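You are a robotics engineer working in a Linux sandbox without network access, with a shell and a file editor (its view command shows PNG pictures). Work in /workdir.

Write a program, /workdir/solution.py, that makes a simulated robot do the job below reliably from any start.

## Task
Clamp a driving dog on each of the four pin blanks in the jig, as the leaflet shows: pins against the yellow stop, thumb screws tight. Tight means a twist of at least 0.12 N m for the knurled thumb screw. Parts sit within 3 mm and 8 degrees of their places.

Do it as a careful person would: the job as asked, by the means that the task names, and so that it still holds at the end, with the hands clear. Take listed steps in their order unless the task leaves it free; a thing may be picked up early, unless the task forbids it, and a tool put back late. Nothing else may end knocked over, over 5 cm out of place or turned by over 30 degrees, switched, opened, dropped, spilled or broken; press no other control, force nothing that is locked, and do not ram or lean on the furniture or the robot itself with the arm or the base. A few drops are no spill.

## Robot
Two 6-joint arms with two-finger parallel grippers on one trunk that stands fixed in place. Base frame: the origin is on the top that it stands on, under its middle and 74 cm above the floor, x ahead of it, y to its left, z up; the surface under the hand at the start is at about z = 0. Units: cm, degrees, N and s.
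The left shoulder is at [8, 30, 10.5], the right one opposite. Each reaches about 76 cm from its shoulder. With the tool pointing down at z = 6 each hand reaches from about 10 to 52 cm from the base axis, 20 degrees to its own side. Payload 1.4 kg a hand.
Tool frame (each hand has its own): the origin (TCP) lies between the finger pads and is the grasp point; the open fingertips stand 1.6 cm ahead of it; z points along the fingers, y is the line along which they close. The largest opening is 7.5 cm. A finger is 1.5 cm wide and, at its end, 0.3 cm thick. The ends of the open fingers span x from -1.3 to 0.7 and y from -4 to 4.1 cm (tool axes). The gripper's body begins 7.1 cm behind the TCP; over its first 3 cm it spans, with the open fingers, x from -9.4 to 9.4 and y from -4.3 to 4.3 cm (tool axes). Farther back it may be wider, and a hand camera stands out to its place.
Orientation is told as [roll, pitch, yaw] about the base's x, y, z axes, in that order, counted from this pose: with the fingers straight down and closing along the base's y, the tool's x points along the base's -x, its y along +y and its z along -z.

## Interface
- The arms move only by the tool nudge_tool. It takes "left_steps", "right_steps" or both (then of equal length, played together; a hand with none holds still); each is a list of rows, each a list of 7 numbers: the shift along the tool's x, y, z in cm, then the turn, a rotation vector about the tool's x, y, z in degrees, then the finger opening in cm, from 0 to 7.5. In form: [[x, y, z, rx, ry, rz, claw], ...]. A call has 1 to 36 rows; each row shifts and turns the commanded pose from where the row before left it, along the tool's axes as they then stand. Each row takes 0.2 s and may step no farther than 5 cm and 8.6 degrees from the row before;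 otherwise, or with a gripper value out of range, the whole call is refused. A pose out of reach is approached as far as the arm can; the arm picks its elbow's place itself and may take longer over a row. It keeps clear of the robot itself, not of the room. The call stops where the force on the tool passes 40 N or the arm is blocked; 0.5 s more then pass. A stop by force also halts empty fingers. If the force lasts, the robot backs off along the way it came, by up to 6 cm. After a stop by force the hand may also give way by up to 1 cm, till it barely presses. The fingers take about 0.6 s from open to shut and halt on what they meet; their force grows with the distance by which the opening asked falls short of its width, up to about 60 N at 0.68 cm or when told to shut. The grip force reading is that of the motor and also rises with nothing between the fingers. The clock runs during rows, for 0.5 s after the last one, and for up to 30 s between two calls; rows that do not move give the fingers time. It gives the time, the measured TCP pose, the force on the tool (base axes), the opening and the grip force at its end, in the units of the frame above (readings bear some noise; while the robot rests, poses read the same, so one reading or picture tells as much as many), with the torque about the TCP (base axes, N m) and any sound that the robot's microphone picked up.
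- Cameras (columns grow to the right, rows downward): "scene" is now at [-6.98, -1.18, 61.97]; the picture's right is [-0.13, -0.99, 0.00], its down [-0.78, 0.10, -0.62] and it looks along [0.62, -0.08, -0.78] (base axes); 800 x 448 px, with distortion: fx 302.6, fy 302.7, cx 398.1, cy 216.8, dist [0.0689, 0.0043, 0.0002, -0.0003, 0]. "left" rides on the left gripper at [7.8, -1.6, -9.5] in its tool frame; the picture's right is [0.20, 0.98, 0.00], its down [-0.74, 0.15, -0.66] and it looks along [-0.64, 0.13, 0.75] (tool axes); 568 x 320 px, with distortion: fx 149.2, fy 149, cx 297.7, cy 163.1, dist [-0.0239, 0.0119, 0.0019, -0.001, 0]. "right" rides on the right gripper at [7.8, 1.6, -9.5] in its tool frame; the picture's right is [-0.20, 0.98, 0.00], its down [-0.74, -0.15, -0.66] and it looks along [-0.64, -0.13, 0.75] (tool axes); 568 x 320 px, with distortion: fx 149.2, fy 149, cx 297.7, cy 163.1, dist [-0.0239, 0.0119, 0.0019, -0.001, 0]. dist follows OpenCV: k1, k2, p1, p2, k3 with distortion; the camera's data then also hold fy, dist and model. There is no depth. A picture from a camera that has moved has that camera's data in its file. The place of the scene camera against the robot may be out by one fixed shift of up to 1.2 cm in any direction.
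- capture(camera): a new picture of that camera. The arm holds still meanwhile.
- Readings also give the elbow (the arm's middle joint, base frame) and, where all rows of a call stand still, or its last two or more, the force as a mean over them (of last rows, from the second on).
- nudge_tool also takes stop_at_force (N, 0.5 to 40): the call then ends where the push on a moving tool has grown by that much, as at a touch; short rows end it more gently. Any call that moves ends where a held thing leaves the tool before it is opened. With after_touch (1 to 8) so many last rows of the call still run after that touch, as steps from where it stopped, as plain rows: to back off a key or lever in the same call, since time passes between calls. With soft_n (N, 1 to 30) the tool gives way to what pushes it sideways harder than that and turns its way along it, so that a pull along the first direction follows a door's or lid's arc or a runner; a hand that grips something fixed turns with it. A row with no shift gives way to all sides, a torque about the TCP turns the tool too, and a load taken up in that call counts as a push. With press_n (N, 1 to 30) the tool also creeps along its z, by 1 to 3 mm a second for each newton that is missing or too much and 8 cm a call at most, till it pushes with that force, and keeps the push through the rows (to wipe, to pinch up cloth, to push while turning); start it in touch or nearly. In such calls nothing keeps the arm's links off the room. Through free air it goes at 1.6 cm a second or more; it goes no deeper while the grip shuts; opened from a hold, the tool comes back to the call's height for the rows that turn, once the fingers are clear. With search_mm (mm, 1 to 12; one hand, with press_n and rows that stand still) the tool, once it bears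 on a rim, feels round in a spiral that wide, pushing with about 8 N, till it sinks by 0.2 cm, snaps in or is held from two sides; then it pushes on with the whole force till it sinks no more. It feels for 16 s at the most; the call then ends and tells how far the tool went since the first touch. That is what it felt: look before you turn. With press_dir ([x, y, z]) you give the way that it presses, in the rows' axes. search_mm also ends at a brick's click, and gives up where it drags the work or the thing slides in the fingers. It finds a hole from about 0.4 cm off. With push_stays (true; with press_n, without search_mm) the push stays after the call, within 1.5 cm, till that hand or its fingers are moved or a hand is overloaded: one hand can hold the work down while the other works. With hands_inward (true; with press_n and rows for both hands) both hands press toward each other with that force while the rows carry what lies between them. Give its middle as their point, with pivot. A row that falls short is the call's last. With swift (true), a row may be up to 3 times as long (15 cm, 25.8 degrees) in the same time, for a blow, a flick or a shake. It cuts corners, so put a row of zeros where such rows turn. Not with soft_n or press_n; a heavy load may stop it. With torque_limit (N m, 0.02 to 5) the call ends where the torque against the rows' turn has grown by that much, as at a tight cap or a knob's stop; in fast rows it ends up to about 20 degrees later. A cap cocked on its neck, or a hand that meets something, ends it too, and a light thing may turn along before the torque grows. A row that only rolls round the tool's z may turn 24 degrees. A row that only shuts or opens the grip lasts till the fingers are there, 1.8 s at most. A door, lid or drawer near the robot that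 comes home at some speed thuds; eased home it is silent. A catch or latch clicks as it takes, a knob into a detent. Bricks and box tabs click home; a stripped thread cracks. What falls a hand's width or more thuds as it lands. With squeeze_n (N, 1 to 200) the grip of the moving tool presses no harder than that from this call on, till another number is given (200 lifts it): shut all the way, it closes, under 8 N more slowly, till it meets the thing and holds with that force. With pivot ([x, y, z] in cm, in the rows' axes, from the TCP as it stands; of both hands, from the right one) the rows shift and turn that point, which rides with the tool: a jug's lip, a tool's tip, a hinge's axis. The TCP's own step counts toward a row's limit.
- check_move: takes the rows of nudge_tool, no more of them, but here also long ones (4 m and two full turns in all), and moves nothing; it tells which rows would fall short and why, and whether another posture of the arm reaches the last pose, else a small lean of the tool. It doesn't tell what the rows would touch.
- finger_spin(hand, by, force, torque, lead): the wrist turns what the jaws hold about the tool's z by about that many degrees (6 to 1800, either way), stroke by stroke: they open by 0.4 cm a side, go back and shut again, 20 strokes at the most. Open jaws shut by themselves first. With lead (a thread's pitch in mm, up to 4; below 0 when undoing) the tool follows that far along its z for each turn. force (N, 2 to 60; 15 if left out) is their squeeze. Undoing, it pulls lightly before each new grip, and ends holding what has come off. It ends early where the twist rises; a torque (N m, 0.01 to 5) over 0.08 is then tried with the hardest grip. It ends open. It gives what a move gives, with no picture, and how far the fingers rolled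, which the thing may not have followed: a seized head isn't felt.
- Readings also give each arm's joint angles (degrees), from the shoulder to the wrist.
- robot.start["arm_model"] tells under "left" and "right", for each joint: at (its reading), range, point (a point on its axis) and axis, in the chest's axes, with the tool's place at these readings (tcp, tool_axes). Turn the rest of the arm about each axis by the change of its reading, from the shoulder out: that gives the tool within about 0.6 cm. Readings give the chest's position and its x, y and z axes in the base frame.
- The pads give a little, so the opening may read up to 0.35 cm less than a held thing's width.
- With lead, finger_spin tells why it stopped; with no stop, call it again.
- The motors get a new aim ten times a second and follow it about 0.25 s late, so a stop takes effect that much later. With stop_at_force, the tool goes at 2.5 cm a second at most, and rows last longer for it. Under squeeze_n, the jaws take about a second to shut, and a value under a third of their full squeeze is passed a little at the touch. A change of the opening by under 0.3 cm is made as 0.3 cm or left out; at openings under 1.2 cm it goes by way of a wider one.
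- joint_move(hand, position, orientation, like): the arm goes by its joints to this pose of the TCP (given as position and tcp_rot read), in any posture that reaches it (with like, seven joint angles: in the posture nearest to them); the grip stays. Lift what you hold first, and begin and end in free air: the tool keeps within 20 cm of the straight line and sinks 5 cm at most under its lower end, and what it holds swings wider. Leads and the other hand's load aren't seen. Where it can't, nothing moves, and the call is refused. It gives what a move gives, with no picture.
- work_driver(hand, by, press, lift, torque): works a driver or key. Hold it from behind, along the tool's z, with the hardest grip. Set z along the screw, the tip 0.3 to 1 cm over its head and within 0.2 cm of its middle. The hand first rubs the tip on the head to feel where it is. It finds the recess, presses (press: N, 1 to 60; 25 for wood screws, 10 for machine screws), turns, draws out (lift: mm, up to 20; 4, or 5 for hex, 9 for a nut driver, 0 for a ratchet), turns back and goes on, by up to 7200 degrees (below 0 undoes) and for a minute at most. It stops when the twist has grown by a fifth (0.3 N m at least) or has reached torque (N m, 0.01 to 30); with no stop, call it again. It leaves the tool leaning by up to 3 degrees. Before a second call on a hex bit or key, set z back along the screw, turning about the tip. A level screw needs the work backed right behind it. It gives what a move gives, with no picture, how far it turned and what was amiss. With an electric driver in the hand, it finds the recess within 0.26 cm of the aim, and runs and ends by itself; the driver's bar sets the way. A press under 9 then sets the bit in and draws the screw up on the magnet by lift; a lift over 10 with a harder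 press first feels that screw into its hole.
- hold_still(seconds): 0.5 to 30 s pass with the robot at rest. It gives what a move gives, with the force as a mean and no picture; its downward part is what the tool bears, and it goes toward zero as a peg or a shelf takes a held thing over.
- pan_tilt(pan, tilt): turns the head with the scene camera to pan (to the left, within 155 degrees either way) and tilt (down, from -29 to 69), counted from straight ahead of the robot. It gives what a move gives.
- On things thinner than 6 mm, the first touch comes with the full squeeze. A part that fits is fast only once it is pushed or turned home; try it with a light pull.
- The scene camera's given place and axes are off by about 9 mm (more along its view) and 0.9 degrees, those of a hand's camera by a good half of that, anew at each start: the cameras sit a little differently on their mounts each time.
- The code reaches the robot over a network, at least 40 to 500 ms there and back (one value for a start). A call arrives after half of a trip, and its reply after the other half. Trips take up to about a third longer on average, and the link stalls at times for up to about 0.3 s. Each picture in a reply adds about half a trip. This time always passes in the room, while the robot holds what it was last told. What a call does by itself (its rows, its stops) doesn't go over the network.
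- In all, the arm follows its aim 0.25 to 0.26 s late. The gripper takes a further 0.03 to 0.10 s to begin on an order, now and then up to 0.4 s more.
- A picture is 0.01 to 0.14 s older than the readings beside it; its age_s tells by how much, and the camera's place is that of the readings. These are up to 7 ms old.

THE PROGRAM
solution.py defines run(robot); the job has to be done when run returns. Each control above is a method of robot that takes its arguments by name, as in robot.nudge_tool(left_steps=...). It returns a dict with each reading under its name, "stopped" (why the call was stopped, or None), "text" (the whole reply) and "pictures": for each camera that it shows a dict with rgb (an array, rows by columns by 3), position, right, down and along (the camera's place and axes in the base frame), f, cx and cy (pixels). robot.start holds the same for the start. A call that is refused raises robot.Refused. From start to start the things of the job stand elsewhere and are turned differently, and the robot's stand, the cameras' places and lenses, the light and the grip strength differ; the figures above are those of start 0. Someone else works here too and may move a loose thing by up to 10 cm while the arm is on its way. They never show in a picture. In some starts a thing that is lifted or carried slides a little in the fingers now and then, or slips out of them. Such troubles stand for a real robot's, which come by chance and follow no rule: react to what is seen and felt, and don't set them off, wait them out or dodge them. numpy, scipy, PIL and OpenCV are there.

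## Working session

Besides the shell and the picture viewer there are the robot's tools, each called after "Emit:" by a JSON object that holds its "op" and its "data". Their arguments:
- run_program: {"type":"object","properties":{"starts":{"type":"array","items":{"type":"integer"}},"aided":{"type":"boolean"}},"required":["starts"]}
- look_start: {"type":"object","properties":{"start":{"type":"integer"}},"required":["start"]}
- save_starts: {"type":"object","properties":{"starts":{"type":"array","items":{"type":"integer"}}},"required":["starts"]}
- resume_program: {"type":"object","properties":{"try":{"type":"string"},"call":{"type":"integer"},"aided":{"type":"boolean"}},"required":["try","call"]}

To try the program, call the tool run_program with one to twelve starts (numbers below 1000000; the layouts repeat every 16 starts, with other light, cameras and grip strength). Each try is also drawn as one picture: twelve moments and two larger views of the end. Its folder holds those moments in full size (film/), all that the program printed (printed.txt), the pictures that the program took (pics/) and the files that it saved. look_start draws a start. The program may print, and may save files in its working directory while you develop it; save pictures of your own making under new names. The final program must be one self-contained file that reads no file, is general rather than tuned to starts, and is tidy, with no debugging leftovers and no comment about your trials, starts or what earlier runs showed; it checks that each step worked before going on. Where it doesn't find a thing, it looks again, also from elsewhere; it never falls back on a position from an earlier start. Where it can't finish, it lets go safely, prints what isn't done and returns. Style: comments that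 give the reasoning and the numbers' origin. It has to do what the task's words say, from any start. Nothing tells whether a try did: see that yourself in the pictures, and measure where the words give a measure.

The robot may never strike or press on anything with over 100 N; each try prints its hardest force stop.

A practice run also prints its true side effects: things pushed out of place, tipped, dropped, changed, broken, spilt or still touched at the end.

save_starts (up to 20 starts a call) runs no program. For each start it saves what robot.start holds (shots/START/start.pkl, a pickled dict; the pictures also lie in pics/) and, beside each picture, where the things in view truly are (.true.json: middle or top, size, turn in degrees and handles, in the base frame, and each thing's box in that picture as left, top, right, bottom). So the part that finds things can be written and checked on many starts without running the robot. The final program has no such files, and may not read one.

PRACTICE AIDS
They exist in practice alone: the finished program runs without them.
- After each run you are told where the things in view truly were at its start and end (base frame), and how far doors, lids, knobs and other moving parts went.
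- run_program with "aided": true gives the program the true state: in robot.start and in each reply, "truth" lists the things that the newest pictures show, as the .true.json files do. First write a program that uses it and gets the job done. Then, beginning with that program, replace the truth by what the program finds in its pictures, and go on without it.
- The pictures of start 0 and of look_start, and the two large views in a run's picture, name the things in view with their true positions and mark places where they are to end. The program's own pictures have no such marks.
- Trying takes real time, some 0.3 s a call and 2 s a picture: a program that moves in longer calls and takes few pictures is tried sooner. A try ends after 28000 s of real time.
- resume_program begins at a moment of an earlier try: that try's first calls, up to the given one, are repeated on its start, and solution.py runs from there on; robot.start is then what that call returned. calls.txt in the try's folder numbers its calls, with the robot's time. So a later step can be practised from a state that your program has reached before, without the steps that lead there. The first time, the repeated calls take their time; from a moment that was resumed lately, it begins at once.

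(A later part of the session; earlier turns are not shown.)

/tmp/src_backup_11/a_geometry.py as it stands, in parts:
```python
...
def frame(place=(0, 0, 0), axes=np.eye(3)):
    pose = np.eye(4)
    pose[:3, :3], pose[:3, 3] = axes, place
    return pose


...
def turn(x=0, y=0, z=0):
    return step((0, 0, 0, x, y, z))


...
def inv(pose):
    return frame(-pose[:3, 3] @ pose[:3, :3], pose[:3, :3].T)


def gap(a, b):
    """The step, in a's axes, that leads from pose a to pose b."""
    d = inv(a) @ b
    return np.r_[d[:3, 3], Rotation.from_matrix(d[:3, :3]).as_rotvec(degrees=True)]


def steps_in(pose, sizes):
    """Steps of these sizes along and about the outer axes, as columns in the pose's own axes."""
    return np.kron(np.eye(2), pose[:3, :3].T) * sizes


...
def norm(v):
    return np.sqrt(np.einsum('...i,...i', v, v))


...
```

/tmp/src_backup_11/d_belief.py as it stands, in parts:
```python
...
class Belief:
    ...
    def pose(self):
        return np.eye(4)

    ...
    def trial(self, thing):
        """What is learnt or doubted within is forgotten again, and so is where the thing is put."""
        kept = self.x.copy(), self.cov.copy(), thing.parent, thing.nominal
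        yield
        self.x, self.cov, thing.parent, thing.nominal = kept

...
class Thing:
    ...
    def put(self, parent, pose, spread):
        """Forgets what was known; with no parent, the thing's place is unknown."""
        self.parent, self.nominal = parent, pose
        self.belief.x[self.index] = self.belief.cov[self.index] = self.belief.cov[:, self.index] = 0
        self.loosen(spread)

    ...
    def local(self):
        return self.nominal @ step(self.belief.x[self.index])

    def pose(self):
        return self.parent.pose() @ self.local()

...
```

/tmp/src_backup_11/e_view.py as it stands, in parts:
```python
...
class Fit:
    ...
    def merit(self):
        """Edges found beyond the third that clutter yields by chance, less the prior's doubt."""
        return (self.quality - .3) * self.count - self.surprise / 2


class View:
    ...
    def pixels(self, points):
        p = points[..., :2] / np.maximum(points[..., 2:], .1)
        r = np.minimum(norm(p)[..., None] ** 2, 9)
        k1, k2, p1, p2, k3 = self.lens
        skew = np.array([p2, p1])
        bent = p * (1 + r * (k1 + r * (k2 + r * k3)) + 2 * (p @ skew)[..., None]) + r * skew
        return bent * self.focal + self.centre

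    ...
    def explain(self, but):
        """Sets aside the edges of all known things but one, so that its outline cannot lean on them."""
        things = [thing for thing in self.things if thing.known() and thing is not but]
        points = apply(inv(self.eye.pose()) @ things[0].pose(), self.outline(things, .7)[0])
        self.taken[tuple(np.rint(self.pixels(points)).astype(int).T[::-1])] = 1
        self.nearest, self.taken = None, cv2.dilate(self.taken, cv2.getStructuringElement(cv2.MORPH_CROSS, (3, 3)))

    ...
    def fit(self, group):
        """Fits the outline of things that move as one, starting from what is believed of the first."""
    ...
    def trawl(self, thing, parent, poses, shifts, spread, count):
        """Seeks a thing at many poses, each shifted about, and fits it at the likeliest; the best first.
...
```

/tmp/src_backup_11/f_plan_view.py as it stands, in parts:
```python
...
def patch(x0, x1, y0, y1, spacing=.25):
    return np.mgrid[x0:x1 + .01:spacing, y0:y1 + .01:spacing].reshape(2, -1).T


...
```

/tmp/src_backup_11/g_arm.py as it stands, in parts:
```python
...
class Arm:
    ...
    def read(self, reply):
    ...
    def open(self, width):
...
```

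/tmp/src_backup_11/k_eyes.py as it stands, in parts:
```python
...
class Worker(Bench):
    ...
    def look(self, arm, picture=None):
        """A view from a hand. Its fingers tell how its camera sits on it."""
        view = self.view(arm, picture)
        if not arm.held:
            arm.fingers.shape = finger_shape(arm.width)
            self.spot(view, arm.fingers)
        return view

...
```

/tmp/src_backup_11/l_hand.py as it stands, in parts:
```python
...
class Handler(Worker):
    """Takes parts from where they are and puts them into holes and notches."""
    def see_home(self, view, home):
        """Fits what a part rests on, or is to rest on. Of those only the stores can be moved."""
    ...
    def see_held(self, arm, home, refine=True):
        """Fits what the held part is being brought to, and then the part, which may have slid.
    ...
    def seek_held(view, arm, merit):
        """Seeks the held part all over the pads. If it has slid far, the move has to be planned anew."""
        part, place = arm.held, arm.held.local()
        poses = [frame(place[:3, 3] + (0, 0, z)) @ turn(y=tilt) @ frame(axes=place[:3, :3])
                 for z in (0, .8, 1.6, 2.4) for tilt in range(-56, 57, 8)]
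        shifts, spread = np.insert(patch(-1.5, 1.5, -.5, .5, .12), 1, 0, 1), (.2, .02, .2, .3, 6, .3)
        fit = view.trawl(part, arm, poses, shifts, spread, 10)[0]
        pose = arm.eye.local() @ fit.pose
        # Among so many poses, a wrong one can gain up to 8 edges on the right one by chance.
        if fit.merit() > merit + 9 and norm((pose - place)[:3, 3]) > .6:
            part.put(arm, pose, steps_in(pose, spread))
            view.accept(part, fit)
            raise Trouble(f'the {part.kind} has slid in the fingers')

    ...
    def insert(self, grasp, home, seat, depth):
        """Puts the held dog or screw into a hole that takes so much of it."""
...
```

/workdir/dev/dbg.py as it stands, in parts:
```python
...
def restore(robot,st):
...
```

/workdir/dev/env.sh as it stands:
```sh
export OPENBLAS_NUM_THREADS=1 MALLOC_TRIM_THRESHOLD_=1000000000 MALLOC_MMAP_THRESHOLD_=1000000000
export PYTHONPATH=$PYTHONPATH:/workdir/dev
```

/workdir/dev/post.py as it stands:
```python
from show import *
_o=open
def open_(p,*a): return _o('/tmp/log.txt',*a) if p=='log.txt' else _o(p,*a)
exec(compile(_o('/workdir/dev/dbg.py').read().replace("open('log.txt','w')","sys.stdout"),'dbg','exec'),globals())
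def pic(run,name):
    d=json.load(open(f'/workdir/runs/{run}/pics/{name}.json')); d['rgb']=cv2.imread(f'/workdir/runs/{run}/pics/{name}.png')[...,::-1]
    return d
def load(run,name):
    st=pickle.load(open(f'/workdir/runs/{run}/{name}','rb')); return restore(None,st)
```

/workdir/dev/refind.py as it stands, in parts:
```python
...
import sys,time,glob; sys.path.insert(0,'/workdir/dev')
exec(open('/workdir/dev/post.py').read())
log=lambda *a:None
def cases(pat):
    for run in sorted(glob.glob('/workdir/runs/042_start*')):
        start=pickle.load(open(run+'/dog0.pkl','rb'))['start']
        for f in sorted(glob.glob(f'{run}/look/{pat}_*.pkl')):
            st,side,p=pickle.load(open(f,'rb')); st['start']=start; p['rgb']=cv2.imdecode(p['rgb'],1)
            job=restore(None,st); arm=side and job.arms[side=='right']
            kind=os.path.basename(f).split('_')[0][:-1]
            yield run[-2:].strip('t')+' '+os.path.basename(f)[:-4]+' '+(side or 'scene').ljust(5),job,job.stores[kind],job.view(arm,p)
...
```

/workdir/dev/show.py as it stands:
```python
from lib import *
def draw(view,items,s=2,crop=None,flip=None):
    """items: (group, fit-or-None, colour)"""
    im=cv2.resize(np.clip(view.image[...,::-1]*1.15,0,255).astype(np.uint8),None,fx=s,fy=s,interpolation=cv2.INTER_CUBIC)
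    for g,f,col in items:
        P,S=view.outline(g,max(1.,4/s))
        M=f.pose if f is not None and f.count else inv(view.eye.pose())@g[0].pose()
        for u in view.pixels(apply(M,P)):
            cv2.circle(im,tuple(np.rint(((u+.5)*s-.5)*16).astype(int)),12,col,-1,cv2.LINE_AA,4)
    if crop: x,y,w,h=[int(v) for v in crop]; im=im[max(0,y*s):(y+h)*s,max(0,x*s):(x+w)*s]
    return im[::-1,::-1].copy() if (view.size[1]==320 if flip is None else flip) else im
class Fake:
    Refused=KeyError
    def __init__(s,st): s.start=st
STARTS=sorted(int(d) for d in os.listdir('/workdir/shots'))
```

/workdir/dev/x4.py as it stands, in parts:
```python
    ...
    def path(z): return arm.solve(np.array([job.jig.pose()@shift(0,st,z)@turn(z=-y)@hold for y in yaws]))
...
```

```bash
cd /workdir; sed -n 91,150p runs/043_start386/log.txt | grep -v 'fingers q\|^SAVED\|TEXT stopped\|^STOPPED' | sed 's/ lead \[.*//; s/\[ */[/g; s/  */ /g; s/ tw / t/; s/in jig/@/' | cut -c1-170; echo ...; grep -n 'ENTER' runs/043_start386/log.txt | sed -n 2,18p | tr '\n' ' '; sed -n 395,450p runs/043_start386/log.txt | grep -v 'fingers q\|^SAVED\|TEXT stopped\|^STOPPED' | sed 's/ lead \[.*//; s/\[ */[/g; s/  */ /g; s/ tw / t/; s/in jig/@/' | cut -c1-170
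```

```text
RECOVER the dog has slid in the fingers ['fit_next', 'fit_next', 'fetch', 'fetch', 'take', 'see_held', 'see_held', 'seek_held']
 move right n=12 short [0.04 -0.33 -0.16 -0.07 -0.04 0.05] q [68.6 -7.4 105.6 73. 106.1 58.6] t0.01 w 1.33
 move right n=9 short [0. 0.04 -0.39 -0.63 0.44 -0.4 ] q [37.1 15.7 87. 39.8 114. 29.3] t-0.01 w 1.33
-- view 18 right call 43 [45.7 -5.92 16.25]
 jig q=0.79 n=619 s=0.6 moved [-0.17 -0.1 -0.06 -0.07 0.14 0.04] z 0.01
 dog q=0.68 n=59 s=0.2 moved [-0. -0.05 -0.01 0.45 0.02 -0. ] @ [0.25 3.29 14.11] [-57.3 0.12 -0.26]
 resync
 move right n=3 short [0.09 -0.37 -0.14 -0.89 0.15 -0.07] q [37.6 16.1 96.2 30.3 114.6 29.2] t-0.02 w 1.33
-- view 19 right call 46 [45.7 -6.07 12.05]
 jig q=0.82 n=790 s=1.5 moved [0.03 -0.01 0.01 -0.04 -0.03 0.02] z 0.01
 dog q=0.68 n=57 s=0.2 moved [-0. -0.04 -0.01 0.61 0.02 -0.06] @ [0.27 3.24 9.82] [-57.3 0.17 -0.74]
 move right n=5 short [-0.02 -0.16 -0.15 -0.22 0.05 -0.11] q [37.9 15.2 100.5 24.6 115. 29.1] t0.0 w 1.33
-- view 20 right call 48 [45.76 -5.87 11.17]
 jig q=0.83 n=962 s=0.7 moved [-0.03 0.01 0.01 0.02 0.03 0. ] z 0.01
 dog q=0.55 n=54 s=0.1 moved [-0. -0.02 -0. 0.2 0. -0.04] @ [0.07 3.39 9. ] [-57.3 0.05 0.28]
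 move right n=1 short [0. -0. 0. -0.08 0.11 0. ] q [37.9 15.3 100.4 24.3 115. 29.1] t-0.01 w 1.33
 trim left 0.030
-- view 21 right call 50 [45.85 -5.81 11.22]
 jig q=0.82 n=956 s=3.5 moved [0.01 0. -0.01 -0.02 -0.02 -0.02] z 0.01
 dog q=0.58 n=54 s=0.1 moved [-0. -0.03 -0.01 0.44 -0. -0.03] @ [-0.03 3.51 9.08] [-57.3 0.02 0.49]
 move right n=1 short [-0. 0. -0. -0. 0.11 0. ] q [37.9 15.2 100.4 24.3 115. 29. ] t-0.01 w 1.33
 trim left 0.034
-- view 22 right call 52 [45.85 -5.81 11.24]
 jig q=0.81 n=955 s=2.5 moved [0.01 0. -0.01 -0.01 -0.02 -0. ] z 0.01
 dog q=0.57 n=57 s=0.1 moved [-0. -0.02 -0.01 0.34 -0. -0.03] @ [-0.03 3.5 9.09] [-57.3 -0.02 0.48]
 move right n=1 short [-0. 0. -0. 0. 0.03 -0. ] q [37.9 15.2 100.5 24.3 115.1 29.1] t0.05 w 1.33
 move right n=1 short [0. 0. -0. 0.08 0.09 -0. ] q [37.9 15.2 100.5 24.1 115.2 29.1] t0.06 w 1.33
 move right n=1 short [0. -0. -0. -0.3 0.12 0. ] q [37.9 15.2 100.5 24.5 115.2 29. ] t0.0 w 1.33
 move right n=1 short [-0. 0. -0. 0.22 -0.35 -0. ] q [37.9 15.2 100.5 23.9 115.6 29. ] t0.02 w 1.33
 move right n=1 short [0. 0. 0. -0.63 0.01 -0. ] q [37.9 15.1 100.5 24.8 115.2 29. ] t-0.07 w 1.33
 move right n=1 short [-0. -0. -0. -0.34 -0. -0. ] q [38. 15.2 100.5 24.5 115.2 29.1] t-0.01 w 1.33
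 move right n=1 short [-0. 0. 0. -0.24 0.03 0. ] q [38. 15.2 100.5 24.4 115.4 29.1] t0.05 w 1.33
 move right n=1 short [0. -0. 0. 0.05 0. -0. ] q [38. 15.2 100.5 24.1 115.4 29.1] t0.03 w 1.33
 trim left 0.043
-- view 23 right call 61 [45.87 -5.77 11.35]
 jig q=0.80 n=935 s=4.6 moved [-0.04 -0. -0. 0.01 0.02 0.03] z 0.01
 dog q=0.61 n=58 s=0.1 moved [-0. -0.02 -0.01 0.35 -0. -0.04] @ [-0.02 3.53 9.2 ] [-57.3 0.18 0.45]
 trim left 0.026
 move right n=5 short [-0. 0.52 0. 0. -0. 0. ] q [38. 16.5 100.5 23.6 115.5 28.9] t0.05 w 1.33
-- view 24 right call 63 [46.04 -5.72 10.43]
 jig q=0.78 n=1016 s=0.1 moved [0.07 0. -0.07 -0.07 -0.11 -0.02] z 0.01
 ENTER depth 0.28
 resync
 move right n=2 short [-0.06 -0.31 0.72 -0.23 -0.11 -0.08] q [37.8 15.5 99.5 24.8 115.2 29.1] t-0.07 w 1.33
-- view 25 right call 66 [46.04 -5.65 11.59]
 jig q=0.81 n=899 s=1.6 moved [0.05 0.01 -0.03 -0.04 -0.03 -0.06] z 0.01
 dog q=0.70 n=51 s=0.2 moved [-0. -0.03 -0.01 0.51 -0. -0.03] @ [-0.22 3.69 9.47] [-57.3 0.03 0.59]
 move right n=1 short [0. 0. -0. 0.03 0.1 -0. ] q [37.8 15.5 99.5 25.1 115.4 29.1] t0.06 w 1.33
 trim left 0.037
-- view 26 right call 68 [45.95 -5.74 11.55]
 jig q=0.79 n=912 s=3.1 moved [0. 0.02 0.01 0.02 0.01 -0.02] z 0.01
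 dog q=0.65 n=55 s=0.1 moved [-0. -0.02 -0.01 0.35 -0.01 -0.05] @ [-0.08 3.59 9.38] [-57.3 0.17 0.26]
 move right n=1 short [0. -0. -0. -0. 0.14 0. ] q [37.8 15.5 99.5 25.1 115.4 29.1] t0.06 w 1.33
 move right n=1 short [-0. -0. -0. -0. -0.17 -0. ] q [37.8 15.6 99.5 25.1 115.7 29.1] t0.13 w 1.33
 move right n=1 short [0. 0. 0. -0.1 -0.06 0. ] q [37.8 15.5 99.5 25.1 115.5 29.1] t0.02 w 1.33
 trim left 0.029
-- view 27 right call 72 [45.96 -5.79 11.54]
 jig q=0.82 n=907 s=1.4 moved [-0. 0. 0. 0.01 0.01 0. ] z 0.01
...
134:   ENTER depth 0.28 156:   ENTER depth 0.27 174:   ENTER depth 0.28 192:   ENTER depth 0.26 207:   ENTER depth 0.27 221:   ENTER depth 0.28 244:   ENTER depth 0.26 279:   ENTER depth 0.25 294:   ENTER depth 0.24 310:   ENTER depth 0.27 326:   ENTER depth 0.22 343:   ENTER depth 0.26 360:   ENTER depth 0.28 377:   ENTER depth 0.23 398:   ENTER depth 0.26 412:   ENTER depth 0.28 585:   ENTER depth 1.23  move right n=5 short [0. 0.57 0. 0. -0. 0. ] q [37.5 17. 99.8 23.9 115.6 29.1] t0.03 w 1.33
-- view 71 right call 200 [46.32 -5.78 10.45]
 jig q=0.80 n=1013 s=0.1 moved [0.02 -0.02 -0.07 -0.1 -0.05 0.08] z 0.01
 ENTER depth 0.26
 move right n=3 short [0.05 0.26 0.22 0.03 0.31 0.23] q [37.8 14.9 99.9 24.5 114.8 28.8] t0.0 w 1.33
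-- view 72 right call 202 [45.95 -5.71 11.76]
 jig q=0.80 n=877 s=3.5 moved [-0.02 -0.04 -0.03 -0.05 -0.04 0.06] z 0.01
 dog q=0.54 n=54 s=0.2 moved [0. -0.03 -0.01 0.53 -0. 0.04] @ [-0.11 3.64 9.63] [-57.29 -0.32 0.86]
 move right n=1 short [0. -0. -0. -0.07 0.03 -0. ] q [37.8 14.9 99.9 23.8 115.8 28.9] t0.02 w 1.33
 trim left 0.028
-- view 73 right call 204 [46.28 -5.86 12.01]
 jig q=0.80 n=802 s=0.9 moved [-0.01 -0.01 0. -0.01 0.01 0.02] z 0.01
 dog q=0.57 n=61 s=0.2 moved [0. -0.02 -0.01 0.56 -0.03 0.01] @ [0.04 3.96 9.88] [-57.29 0.4 0.75]
 trim left 0.027
 move right n=5 short [-0. 0.56 0. 0. -0. 0. ] q [37.8 17.1 99.9 23.4 116.2 28.8] t-0.01 w 1.33
-- view 74 right call 206 [46.48 -5.87 10.46]
 jig q=0.81 n=1004 s=0.1 moved [0.07 0.03 -0.03 -0.02 -0.04 -0.03] z 0.01
 ENTER depth 0.28
RECOVER the dog does not find its hole ['fit_next', 'fit_next', 'place', 'insert']
 move right n=10 short [0.03 0.31 -0.62 0.44 0.12 0.22] q [37.5 15.5 91.9 32.9 116. 28.5] t0.05 w 1.33
PUTBACK
 move right n=11 short [0.15 0.09 0.15 0.59 -0.52 -0.27] q [29.5 14. 94.5 74. 87.9 1.6] t-0.05 w 1.33
SETDOWN
 resync
RECOVER right arm: stopped in row 5 (right hand): the held thing left the tool; the commanded pose is now the measured one ['recover', 'put_back', 'set_down', 'glide', 'm
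PLAN dog 1 -> -3.5 right w=1.38 hold [0. 0.35 1.16] z [0.13 0.02 -0.99]
 move right n=7 short [-0.13 0.03 0.35 0.1 -0.24 0.32] q [73.8 -7.3 104.8 81.5 93.9 65.3] t0.05 w 2.58
-- view 75 right call 214 [10.07 -6.93 14.78]
 dog block q=0.81 n=215 s=0.8 moved [0.2 -0.11 0.01 -0.03 -0.13 -0.06] z 0.0
 dog q=0.73 n=56 s=0.4 moved [0. -0. 0. -0.11 -0.57 0.52] z 5.0
 move right n=6 short [-0.03 0.25 -0.1 0.53 -0.13 0.21] q [73.4 -8.5 115.2 71.4 93.7 64.6] t0.06 w 2.58
-- view 76 right call 216 [10.08 -6.98 10.67]
 dog block q=0.80 n=234 s=0.8 moved [-0.04 0.04 -0. 0.04 0.07 0.08] z 0.0
 dog q=0.69 n=65 s=0.3 moved [0.01 -0. 0. -0.05 0.1 0.05] z 5.0
 move right n=4 short [0.04 0.21 -0.07 0.48 0.09 -0.01] q [72.7 -7.6 119. 66.9 93.5 64.3] t-0.02 w 2.58
-- view 77 right call 218 [10.31 -6.86 8.69]
 dog block q=0.75 n=239 s=0.2 moved [0.01 0.01 0.01 0.01 0.01 -0.04] z 0.0
 dog q=0.72 n=67 s=0.4 moved [0.01 -0. 0. -0.14 0.06 -0.28] z 5.01
 move right n=7 short [0.08 0.23 -0.13 0.3 -0.41 0.21] q [72.2 -6.3 123.5 61.2 94.2 63.9] t0.05 w 2.58
 move right n=1 short [0. -0. 0. 0.06 -0. 0. ] q [72.2 -6.2 123.5 61.3 93.6 63.9] t0.0 w 2.58
 trim left 0.054
 grip 1.39
 resync
RECOVER right arm: stopped in row 9 (right hand): the held thing left the tool; the commanded pose is now the measured one ['fit_next', 'fit_next', 'fetch', 'fetch', 'tak
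```

```bash
cd /workdir; . dev/env.sh; python - <<'E'
import cv2,numpy as np
ims=[cv2.imread(f'runs/043_start386/v{n:03d}.jpg')[250:750,620:1020] for n in (17,18,20,23,24,73,11,12)]
ims=[cv2.resize(i,None,fx=1.15,fy=1.15) for i in ims]
cv2.imwrite('/tmp/a.png',np.vstack([np.hstack(ims[:4]),np.hstack(ims[4:])]))
E
```

```text
(no output)
```

View /tmp/a.png

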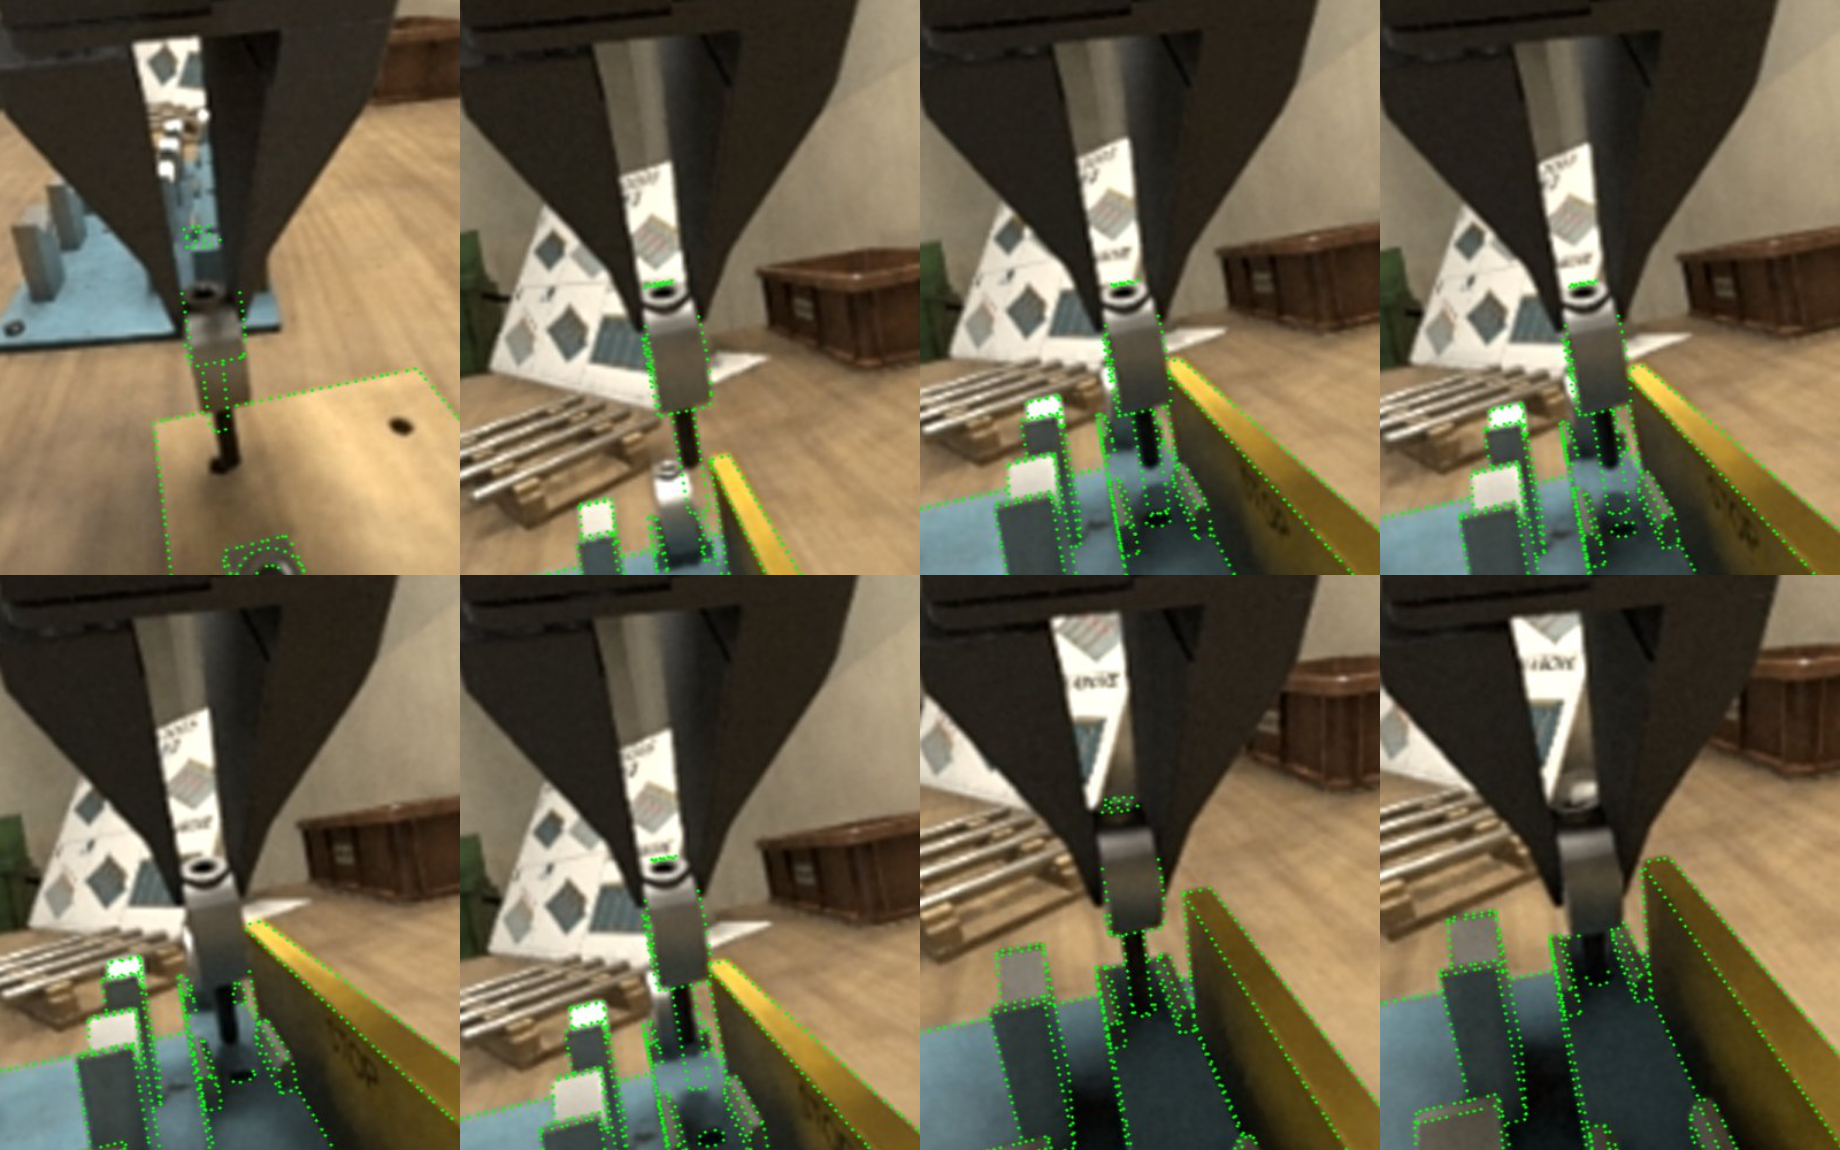

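```bash
cd /workdir; . dev/env.sh; ls runs/043_start386/held | head -12 | tr '\n' ' '; cat > /tmp/t5.py <<'E'
import sys; sys.path.insert(0,'/workdir/dev')
exec(open('/workdir/dev/post.py').read())
log=lambda *a:None
run='/workdir/runs/043_start386'; start=pickle.load(open(run+'/dog0.pkl','rb'))['start']
ims=[]
for n in (17,18,19,20,23,73):
    st,side,home,p,after=pickle.load(open(f'{run}/held/{n:03d}.pkl','rb')); st['start']=start
    job=restore(None,st); arm=job.arms[side=='right']; part=arm.held; home=([job.belief]+job.things)[home]
    view=job.look(arm,p); job.see_home(view,home); view.explain(but=part)
    place=part.local()
    tilt=lambda m: np.degrees(np.arctan2(m[0,2],-m[2,2])).round()
    with job.belief.trial(part):
        f0=view.fit([part])
    print(n,'place',place[:3,3],tilt(place),'after',after[:3,3],tilt(after),'near',f0.count,round(f0.quality,2),round(f0.merit(),1))
    poses = [frame(place[:3, 3] + (0, 0, z)) @ turn(y=t) @ frame(axes=place[:3, :3]) for z in (0, .8, 1.6, 2.4) for t in range(-56, 57, 8)]
    shifts, spread = np.insert(patch(-1.5, 1.5, -.5, .5, .12), 1, 0, 1), (.2, .02, .2, .3, 6, .3)
    fits=view.trawl(part, arm, poses, shifts, spread, 60)
    for f in fits[:6]:
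        m=arm.eye.local()@f.pose; print('     ',m[:3,3],tilt(m),f.count,round(f.quality,2),round(f.merit(),1))
    f=fits[0]; part.put(arm,arm.eye.local()@f.pose,0)
    uv=view.pixels(f.pose[:3,3])
    ims.append(draw(view,[([part],None,(0,255,0))],s=8,crop=(uv[0]-18,uv[1]-45,36,80)))
cv2.imwrite('/tmp/a.png',np.hstack(ims))
E
python /tmp/t5.py
```

```text
007.pkl 008.pkl 009.pkl 010.pkl 011.pkl 017.pkl 018.pkl 019.pkl 020.pkl 021.pkl 022.pkl 023.pkl 17 place [-0.15  0.    1.17] -23.0 after [0.68 0.   2.48] -48.0 near 47 0.37 3.4
      [0.69 0.   2.46] -48.0 65 0.64 21.9
      [ 0.53 -0.02  2.8 ] -50.0 63 0.64 19.9
      [0.83 0.01 2.38] -47.0 73 0.58 19.8
      [0.62 0.   2.45] -53.0 63 0.6 18.6
      [0.69 0.01 2.4 ] -53.0 59 0.62 18.4
      [0.67 0.01 2.52] -59.0 59 0.61 18.0
18 place [0.68 0.   2.48] -48.0 after [ 0.65 -0.    2.52] -48.0 near 59 0.68 22.3
      [ 0.55 -0.01  2.54] -42.0 65 0.68 23.7
      [ 0.53 -0.01  2.75] -52.0 59 0.67 21.4
      [ 0.53 -0.01  2.7 ] -25.0 58 0.66 20.4
      [0.51 0.   2.69] -70.0 53 0.67 19.6
      [0.71 0.01 2.29] -48.0 67 0.6 19.5
      [0.49 0.   2.71] -62.0 52 0.66 18.6
19 place [ 0.65 -0.    2.52] -48.0 after [ 0.64 -0.    2.55] -49.0 near 57 0.68 21.4
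      [ 0.54 -0.01  2.7 ] -52.0 54 0.62 17.0
      [ 0.43 -0.02  2.86] -49.0 49 0.66 15.7
      [-0.03 -0.01  2.07] -50.0 47 0.62 15.0
      [-0.29 -0.01  1.82] -47.0 45 0.65 14.5
      [-0.04  0.01  2.25] -61.0 47 0.58 12.8
      [ 0.45 -0.01  2.8 ] -24.0 45 0.59 12.2
20 place [ 0.64 -0.    2.55] -49.0 after [ 0.64 -0.    2.55] -49.0 near 54 0.55 13.3
      [-0.11 -0.01  2.38] -48.0 45 0.61 12.5
      [-0.01  0.    2.42] -64.0 41 0.58 11.2
      [ 0.51 -0.02  2.73] -31.0 59 0.49 10.9
      [-0.29 -0.    2.2 ] -58.0 40 0.56 10.2
      [ 0.4  -0.01  2.86] -14.0 52 0.51 10.1
      [ 0.45 -0.01  2.84] -16.0 51 0.5 9.8
23 place [ 0.64 -0.    2.55] -49.0 after [ 0.64 -0.    2.55] -49.0 near 58 0.61 18.0
      [ 0.19 -0.01  2.27] -48.0 59 0.65 20.2
      [ 0.57 -0.01  2.69] -52.0 65 0.62 19.9
      [ 0.5  -0.01  2.78] -48.0 57 0.64 18.4
      [ 0.7  -0.    2.52] -16.0 54 0.56 14.1
      [ 0.49 -0.01  2.72] -23.0 52 0.58 13.7
      [ 1.11 -0.01  2.89] -31.0 54 0.56 13.3
73 place [ 0.64 -0.    2.55] -49.0 after [ 0.64 -0.    2.55] -49.0 near 61 0.57 16.3
      [ 0.55 -0.01  2.67] -30.0 56 0.74 24.1
      [ 0.67 -0.    2.48] -29.0 57 0.75 23.6
      [0.57 0.01 2.5 ] -41.0 66 0.64 22.2
      [0.51 0.   2.8 ] -51.0 66 0.64 22.1
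      [ 0.43 -0.01  3.02] -36.0 58 0.66 20.6
      [ 0.5  -0.01  2.76] -31.0 60 0.63 19.5
```

View /tmp/a.png

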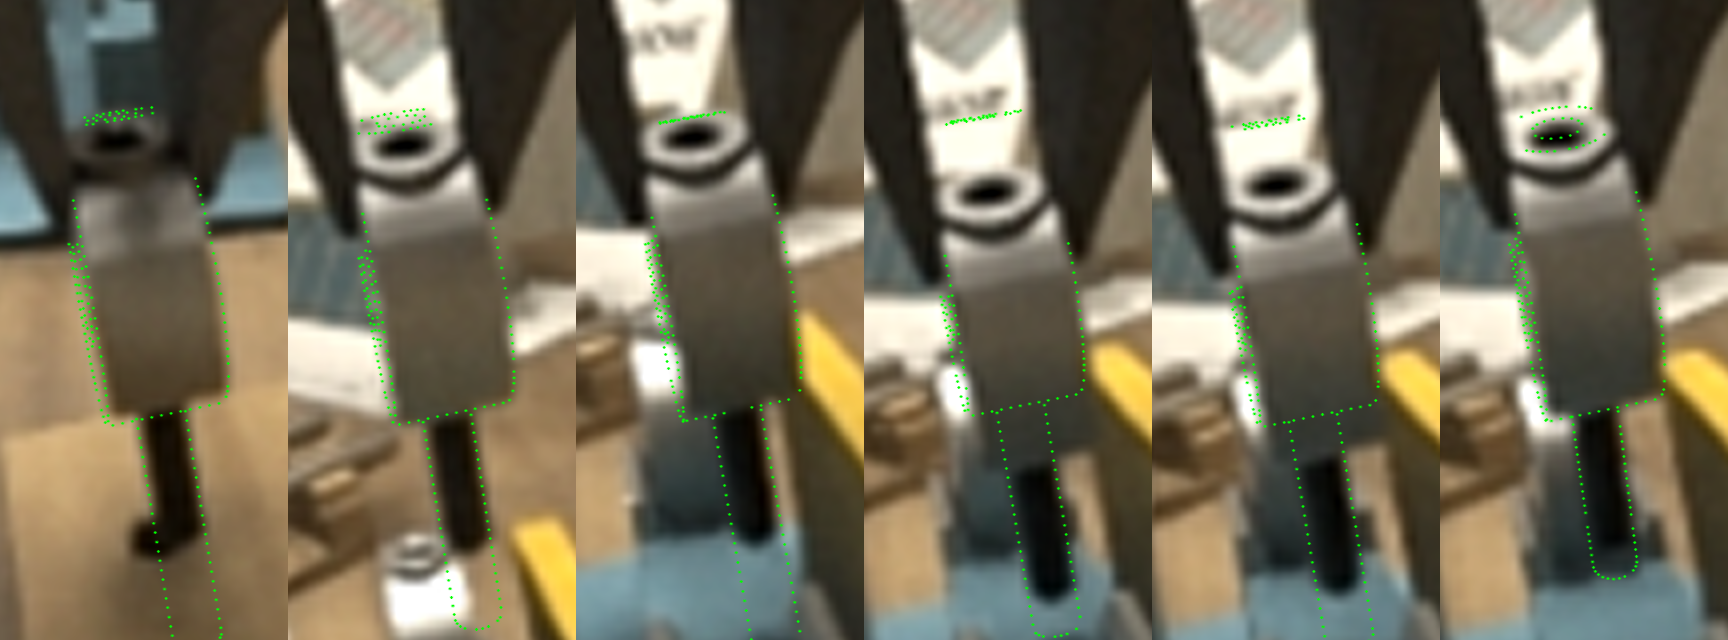

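```bash
cd /workdir; for f in $(grep -l 'has slid' runs/0[2-4]*/log.txt); do r=$(basename $(dirname $f)); awk -v r=$r '/^-- view/{v=$3} /^RECOVER/{ if (prev!="") {print r, prev, "-> next:", substr($0,9,60); prev=""} if ($0 ~ /has slid/) prev=v" "$3 } /^PLAN/{ if (prev!="") {print r, prev, "-> fine"; prev=""} }' $f; done; ls -d runs/03[2-9]*/held runs/04*/held | wc -l
```

```text
036_start323 40 dog -> fine
039_start374 23 dog -> next: the dog lies where no hand gets at it ['fit_next', 'fit_next
039_start377 33 dog -> next: right arm: out of reach ['fit_next', 'fit_next', 'fetch', 'e
043_start386 17 dog -> next: the dog does not find its hole ['fit_next', 'fit_next', 'pla
105
```

```bash
cd /workdir; . dev/env.sh; cat > /tmp/t6.py <<'E'
import sys; sys.path.insert(0,'/workdir/dev')
exec(open('/workdir/dev/post.py').read())
log=lambda *a:None
ims=[]
for r,n in (('036_start323',40),('039_start374',23),('039_start377',33),('043_start386',17)):
    run='/workdir/runs/'+r; start=pickle.load(open(run+'/dog0.pkl','rb'))['start']
    st,side,home,p,after=pickle.load(open(f'{run}/held/{n:03d}.pkl','rb')); st['start']=start
    job=restore(None,st); arm=job.arms[side=='right']; part=arm.held; home=([job.belief]+job.things)[home]
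    view=job.look(arm,p); job.see_home(view,home); view.explain(but=part)
    place=part.local()
    tilt=lambda m: np.degrees(np.arctan2(m[0,2],-m[2,2])).round()
    with job.belief.trial(part):
        f0=view.fit([part])
    print(n,'place',place[:3,3],tilt(place),'after',after[:3,3],tilt(after),'near',f0.count,round(f0.quality,2),round(f0.merit(),1))
    for tilts,sp in (((0,),2),((0,),6),(range(-56,57,8),6)):
        poses = [frame(place[:3, 3] + (0, 0, z)) @ turn(y=t) @ frame(axes=place[:3, :3]) for z in (0, .8, 1.6, 2.4) for t in tilts]
        shifts, spread = np.insert(patch(-1.5, 1.5, -.5, .5, .12), 1, 0, 1), (.2, .02, .2, .3, sp, .3)
        fits=view.trawl(part, arm, poses, shifts, spread, 10)
        for f in fits[:2]:
            m=arm.eye.local()@f.pose; print('     ',len(tilts),sp,m[:3,3],tilt(m),f.count,round(f.quality,2),round(f.merit(),1))
        if sp==2 or len(tilts)>1:
          with job.belief.trial(part):
            f=fits[0]; part.put(arm,arm.eye.local()@f.pose,0)
            uv=view.pixels((inv(arm.eye.local())@after)[:3,3])
            ims.append(draw(view,[([part],None,(0,255,0))],s=6,crop=(uv[0]-18,uv[1]-45,36,80)))
cv2.imwrite('/tmp/a.png',np.hstack(ims))
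E
python /tmp/t6.py
```

```text
40 place [-0.12  0.    1.22] -15.0 after [0.29 0.   2.73] -15.0 near 46 0.35 2.3
      1 2 [ 0.19 -0.    2.89] -16.0 53 0.77 24.8
      1 2 [ 0.05 -0.01  3.12] -15.0 47 0.76 21.3
      1 6 [ 0.18 -0.    2.89] -16.0 53 0.77 25.1
      1 6 [0.36 0.   2.62] -15.0 56 0.7 22.3
      15 6 [ 0.18 -0.    2.89] -16.0 53 0.77 25.1
      15 6 [ 0.02 -0.01  3.19] -23.0 52 0.75 22.9
23 place [-0.57 -0.    0.78] -6.0 after [-0.11 -0.01  1.2 ] -46.0 near 39 0.52 8.4
      1 2 [-0.35  0.    0.97] -7.0 45 0.55 10.6
      1 2 [-0.38  0.    0.97] -7.0 41 0.56 10.3
      1 6 [-0.29  0.    0.96] -10.0 40 0.62 12.4
      1 6 [-0.28  0.    0.98] -10.0 44 0.57 11.2
      15 6 [-0.09 -0.01  1.18] -46.0 48 0.84 25.0
      15 6 [-0.3  -0.    0.95] -45.0 50 0.8 24.4
33 place [-0.81 -0.02  1.3 ] -60.0 after [-1.64 -0.03  2.34] -57.0 near 72 0.36 4.1
      1 2 [-1.62 -0.02  2.36] -60.0 74 0.5 14.9
      1 2 [-1.12 -0.01  1.71] -61.0 72 0.45 10.3
      1 6 [-1.65 -0.02  2.35] -58.0 74 0.51 15.5
      1 6 [-1.1  -0.01  1.73] -64.0 72 0.46 10.8
      15 6 [-1.65 -0.02  2.35] -58.0 74 0.51 15.5
      15 6 [-0.77 -0.02  1.46] -75.0 71 0.52 15.4
17 place [-0.15  0.    1.17] -23.0 after [0.68 0.   2.48] -48.0 near 47 0.37 3.4
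      1 2 [0.73 0.   2.45] -23.0 62 0.52 13.0
      1 2 [ 1.08 -0.01  1.63] -22.0 68 0.47 11.1
      1 6 [0.72 0.   2.45] -23.0 62 0.52 13.1
      1 6 [ 0.55 -0.01  2.84] -27.0 57 0.54 12.7
      15 6 [0.69 0.   2.46] -48.0 65 0.64 21.9
      15 6 [0.62 0.   2.45] -53.0 63 0.6 18.6
```

View /tmp/a.png

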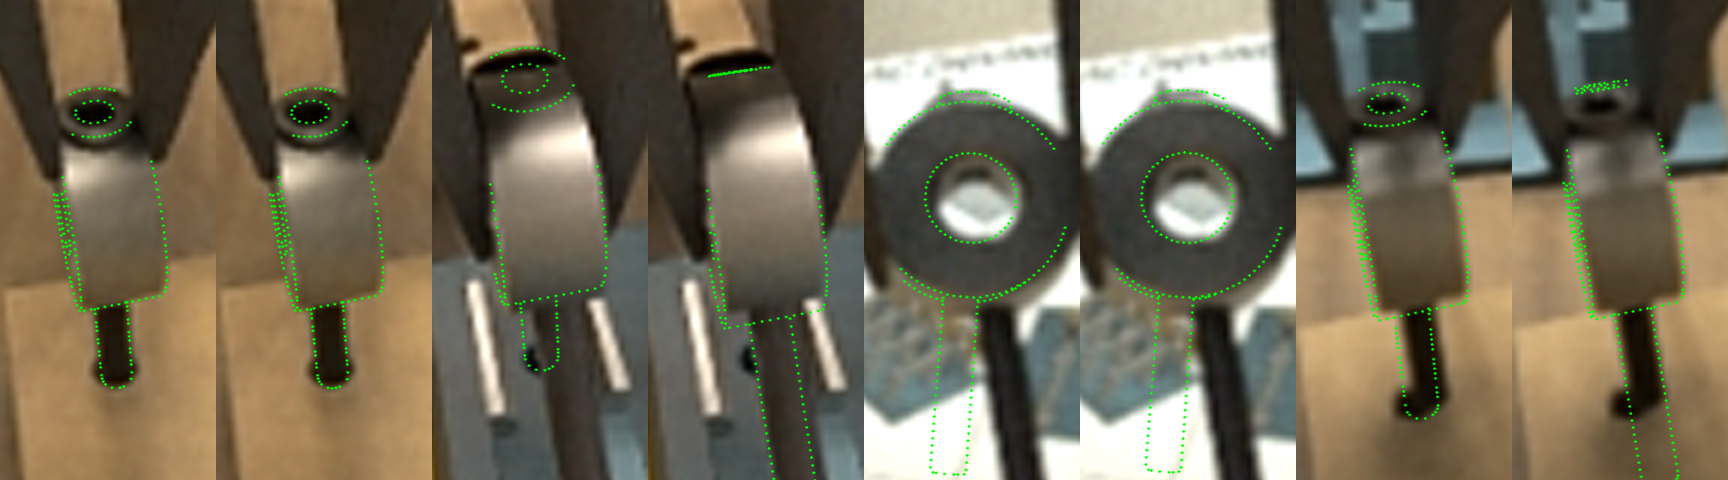

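```bash
cd /workdir; . dev/env.sh; python - <<'E'
import sys; sys.path.insert(0,'/workdir/dev'); from edit import sub
sub('l_hand.py',"""        poses = [frame(place[:3, 3] + (0, 0, z)) @ turn(y=tilt) @ frame(axes=place[:3, :3])
                 for z in (0, .8, 1.6, 2.4) for tilt in range(-56, 57, 8)]
        shifts, spread = np.insert(patch(-1.5, 1.5, -.5, .5, .12), 1, 0, 1), (.2, .02, .2, .3, 6, .3)
        fit = view.trawl(part, arm, poses, shifts, spread, 10)[0]
        pose = arm.eye.local() @ fit.pose
        # Among so many poses, a wrong one can gain up to 8 edges on the right one by chance.
        if fit.merit() > merit + 9 and norm((pose - place)[:3, 3]) > .6:
            part.put(arm, pose, steps_in(pose, spread))
""","""        shifts, spread = np.insert(patch(-1.5, 1.5, -.5, .5, .12), 1, 0, 1), (.2, .02, .2, .3, 6, .3)

        def best(tilts):
            poses = [frame(place[:3, 3] + (0, 0, z)) @ turn(y=tilt) @ frame(axes=place[:3, :3])
                     for z in (0, .8, 1.6, 2.4) for tilt in tilts]
            fit = view.trawl(part, arm, poses, shifts, spread, 10)[0]
            return fit, arm.eye.local() @ fit.pose

        # Among so many poses, a wrong one can gain up to 9 edges on the right one by chance.
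        fit, pose = best(range(-56, 57, 8))
        if fit.merit() > merit + 10 and norm((pose - place)[:3, 3]) > .6:
            unturned = best([0])  # its weight alone slides a part without turning it much
            if unturned[0].merit() + 10 > fit.merit():
                fit, pose = unturned
            part.put(arm, pose, steps_in(pose, spread))
""")
E
cat > /tmp/t7.py <<'E'
import sys; sys.path.insert(0,'/workdir/dev')
exec(open('/workdir/dev/post.py').read())
log=lambda *a:None
for r,n in (('036_start323',40),('039_start374',23),('039_start377',33),('043_start386',17)):
    run='/workdir/runs/'+r; start=pickle.load(open(run+'/dog0.pkl','rb'))['start']
    st,side,home,p,after=pickle.load(open(f'{run}/held/{n:03d}.pkl','rb')); st['start']=start
    job=restore(None,st); arm=job.arms[side=='right']; part=arm.held; home=([job.belief]+job.things)[home]
    class R:
        last={}
        def capture(camera): return {'pictures':{camera:p}}
    job.robot=R
    tilt=lambda m: np.degrees(np.arctan2(m[0,2],-m[2,2])).round()
    was=part.local()
    try: job.see_held(arm,home); print('no slide')
    except Trouble as t: print(t)
    print(r,was[:3,3],tilt(was),'->',part.local()[:3,3],tilt(part.local()))
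E
python /tmp/t7.py; cat dev/x10.py; sed -n 30,45p runs/043_start386/calls.txt
```

```text
the dog has slid in the fingers
036_start323 [-0.12  0.    1.21] -15.0 -> [0.29 0.   2.73] -15.0
no slide
039_start374 [-0.57 -0.    0.78] -6.0 -> [-0.55  0.    0.77] -6.0
the dog has slid in the fingers
039_start377 [-0.81 -0.02  1.3 ] -60.0 -> [-1.64 -0.03  2.34] -57.0
the dog has slid in the fingers
043_start386 [-0.16  0.    1.16] -23.0 -> [0.71 0.01 2.47] -23.0
# resume from a saved state: dev/resume.txt names the pickle
def run(robot):
    st=pickle.load(open(RESUME,'rb')); job=restore(robot,st)
    for a in job.arms: a.read(robot.start)
    job.survey=lambda:None
    if 'trouble' in RESUME:
        job.failures=2; job.recover(Trouble('resumed'))
    if 'ONLY' in globals():
        trouble=None
        for _ in range(8):
            try:
                if trouble: job.recover(trouble)
                job.fit_next(ONLY); break
            except Trouble as e:
                print('Trouble',e); trouble=e; job.failures+=1
    else: job.work()
    job.finish(); print(job.done)
run=guarded(run)
30 71.5 s nudge_tool
31 72.0 s capture
32 75.2 s nudge_tool
33 75.7 s capture
34 78.4 s nudge_tool
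35 78.9 s capture
36 82.1 s nudge_tool
37 83.5 s nudge_tool
38 85.8 s nudge_tool
39 89.2 s nudge_tool
40 89.7 s capture
41 95.5 s nudge_tool
42 99.9 s nudge_tool
43 100.3 s capture
44 103.4 s nudge_tool
45 104.6 s joint_move
```

```bash
cd /workdir; . dev/env.sh; cat > /tmp/t8.py <<'E'
import sys; sys.path.insert(0,'/workdir/dev')
exec(open('/workdir/dev/post.py').read())
log=lambda *a:None
def seek(view,arm,merit):
    part, place = arm.held, arm.held.local()
    shifts, spread = np.insert(patch(-1.5, 1.5, -.5, .5, .12), 1, 0, 1), (.2, .02, .2, .3, 6, .3)
    out=[]
    for tilts in (range(-56,57,8),[0]):
        poses = [frame(place[:3, 3] + (0, 0, z)) @ turn(y=tilt) @ frame(axes=place[:3, :3]) for z in (0, .8, 1.6, 2.4) for tilt in tilts]
        fit = view.trawl(part, arm, poses, shifts, spread, 10)[0]; pose=arm.eye.local() @ fit.pose
        out+=[round(fit.merit()-merit,1),round(norm((pose - place)[:3, 3]),2),round(norm(gap(place,pose)[3:]))]
    print(cur,part.kind,round(merit,1),*out,flush=True)
Handler.seek_held=staticmethod(seek)
files=[f'/workdir/runs/039_start374/held/023.pkl'] if sys.argv[1]=='x' else sorted(glob.glob('/workdir/runs/03[68]_*/held/*.pkl')+glob.glob('/workdir/runs/04[23]_*/held/*.pkl'))[int(sys.argv[1])::4]
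starts={}
for f in files:
    run=os.path.dirname(os.path.dirname(f)); cur=f.split('/')[3]+' '+f[-7:-4]
    if run not in starts: starts={run:pickle.load(open(run+'/dog0.pkl','rb'))['start']}
    st,side,home,p,after=pickle.load(open(f,'rb')); st['start']=starts[run]
    job=restore(None,st); arm=job.arms[side=='right']; part=arm.held; home=([job.belief]+job.things)[home]
    class R:
        last={}
        def capture(camera): return {'pictures':{camera:p}}
    job.robot=R
    try: job.see_held(arm,home)
    except Trouble as t: pass
E
python /tmp/t8.py x; ls runs/03[68]_*/held/*.pkl runs/04[23]_*/held/*.pkl | wc -l; (timeout 500 python /tmp/t8.py 0 > /tmp/s0.txt & timeout 500 python /tmp/t8.py 2 > /tmp/s1.txt; wait); cat /tmp/s0.txt /tmp/s1.txt | wc -l; cat /tmp/s0.txt /tmp/s1.txt | sort -k5 -n -r | head -20
```

```text
039_start374 023 dog 8.4 15.8 0.31 38 3.8 0.46 5
1860
134
036_start333 013 dog 11.4 9.4 0.18 5 1.4 0.04 4
043_start386 059 dog 9.7 8.5 0.31 25 1.7 1.23 10
036_start321 060 dog 11.6 7.8 0.05 5 5.1 0.03 5
043_start386 068 dog 10.7 7.7 0.33 25 0.1 0.73 1
036_start321 058 dog 8.5 7.4 0.04 5 2.8 0.08 5
036_start321 091 dog 7.9 6.3 0.13 6 6.3 0.13 6
043_start383 046 dog 12.7 6.2 0.18 1 6.2 0.18 1
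043_start388 030 dog 11.7 6.1 0.12 5 1.7 0.26 3
036_start333 033 dog 8.2 6.1 0.17 4 6.1 0.17 4
043_start386 107 dog 15.0 6.0 0.14 4 4.6 0.17 7
043_start384 063 dog 13.8 6.0 0.06 6 1.9 0.21 5
036_start333 024 dog 7.2 5.9 0.25 13 -3.2 0.26 5
043_start386 062 dog 11.0 5.8 0.31 25 -0.6 1.04 0
043_start386 073 dog 16.3 5.6 0.11 22 2.1 0.3 1
043_start384 045 dog 8.8 5.5 0.16 20 2.3 0.3 4
043_start386 070 dog 10.5 5.3 0.25 25 2.4 0.46 1
043_start380 012 dog 11.5 5.3 0.11 6 3.5 0.02 5
042_start4 020 dog 9.7 5.3 0.14 7 3.5 0.02 3
038_start352 167 screw 3.8 5.1 1.12 32 3.7 0.47 5
036_start321 085 dog 10.8 5.1 0.11 12 2.8 0.15 4
```

```bash
cd /workdir; . dev/env.sh; python - <<'E'
import sys; sys.path.insert(0,'/workdir/dev'); from edit import sub
sub('l_hand.py',"if fit.merit() > merit + 10 and norm((pose - place)[:3, 3]) > .6:","if fit.merit() > merit + 10 and (norm(gap(place, pose).reshape(2, 3)) > (.6, 15)).any():")
sub('l_hand.py','If it has slid far, the move has to be planned anew.','If it has slid or turned far, the move must be planned anew.')
E
python /tmp/t7.py; sed -n '/def seek_held/,/def reach/p' src/l_hand.py; cat > /tmp/r.py <<'E'
RESUME='/workdir/runs/043_start386/dog1.pkl'; ONLY='dog'
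E
grep -n 'SAVED dog1.pkl' runs/043_start386/log.txt; python dev/build.py dev/dbg.py /tmp/r.py dev/x10.py; sed -n 28,30p runs/043_start386/calls.txt
```

```text
the dog has slid in the fingers
036_start323 [-0.12  0.    1.21] -15.0 -> [0.29 0.   2.73] -15.0
the dog has slid in the fingers
039_start374 [-0.57 -0.    0.78] -6.0 -> [-0.33 -0.01  0.97] -45.0
the dog has slid in the fingers
039_start377 [-0.81 -0.02  1.3 ] -60.0 -> [-1.64 -0.03  2.34] -57.0
the dog has slid in the fingers
043_start386 [-0.16  0.    1.16] -23.0 -> [0.71 0.01 2.47] -23.0
    def seek_held(view, arm, merit):
        """Seeks the held part all over the pads. If it has slid or turned far, the move must be planned anew."""
        part, place = arm.held, arm.held.local()
        shifts, spread = np.insert(patch(-1.5, 1.5, -.5, .5, .12), 1, 0, 1), (.2, .02, .2, .3, 6, .3)

        def best(tilts):
            poses = [frame(place[:3, 3] + (0, 0, z)) @ turn(y=tilt) @ frame(axes=place[:3, :3])
                     for z in (0, .8, 1.6, 2.4) for tilt in tilts]
            fit = view.trawl(part, arm, poses, shifts, spread, 10)[0]
            return fit, arm.eye.local() @ fit.pose

        # Among so many poses, a wrong one can gain up to 9 edges on the right one by chance.
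        fit, pose = best(range(-56, 57, 8))
        if fit.merit() > merit + 10 and (norm(gap(place, pose).reshape(2, 3)) > (.6, 15)).any():
            unturned = best([0])  # its weight alone slides a part without turning it much
            if unturned[0].merit() + 10 > fit.merit():
                fit, pose = unturned
            part.put(arm, pose, steps_in(pose, spread))
            view.accept(part, fit)
            raise Trouble(f'the {part.kind} has slid in the fingers')

    def reach(self, grasp):
66:SAVED dog1.pkl call 29
28 65.9 s nudge_tool
29 66.4 s capture
30 71.5 s nudge_tool
```

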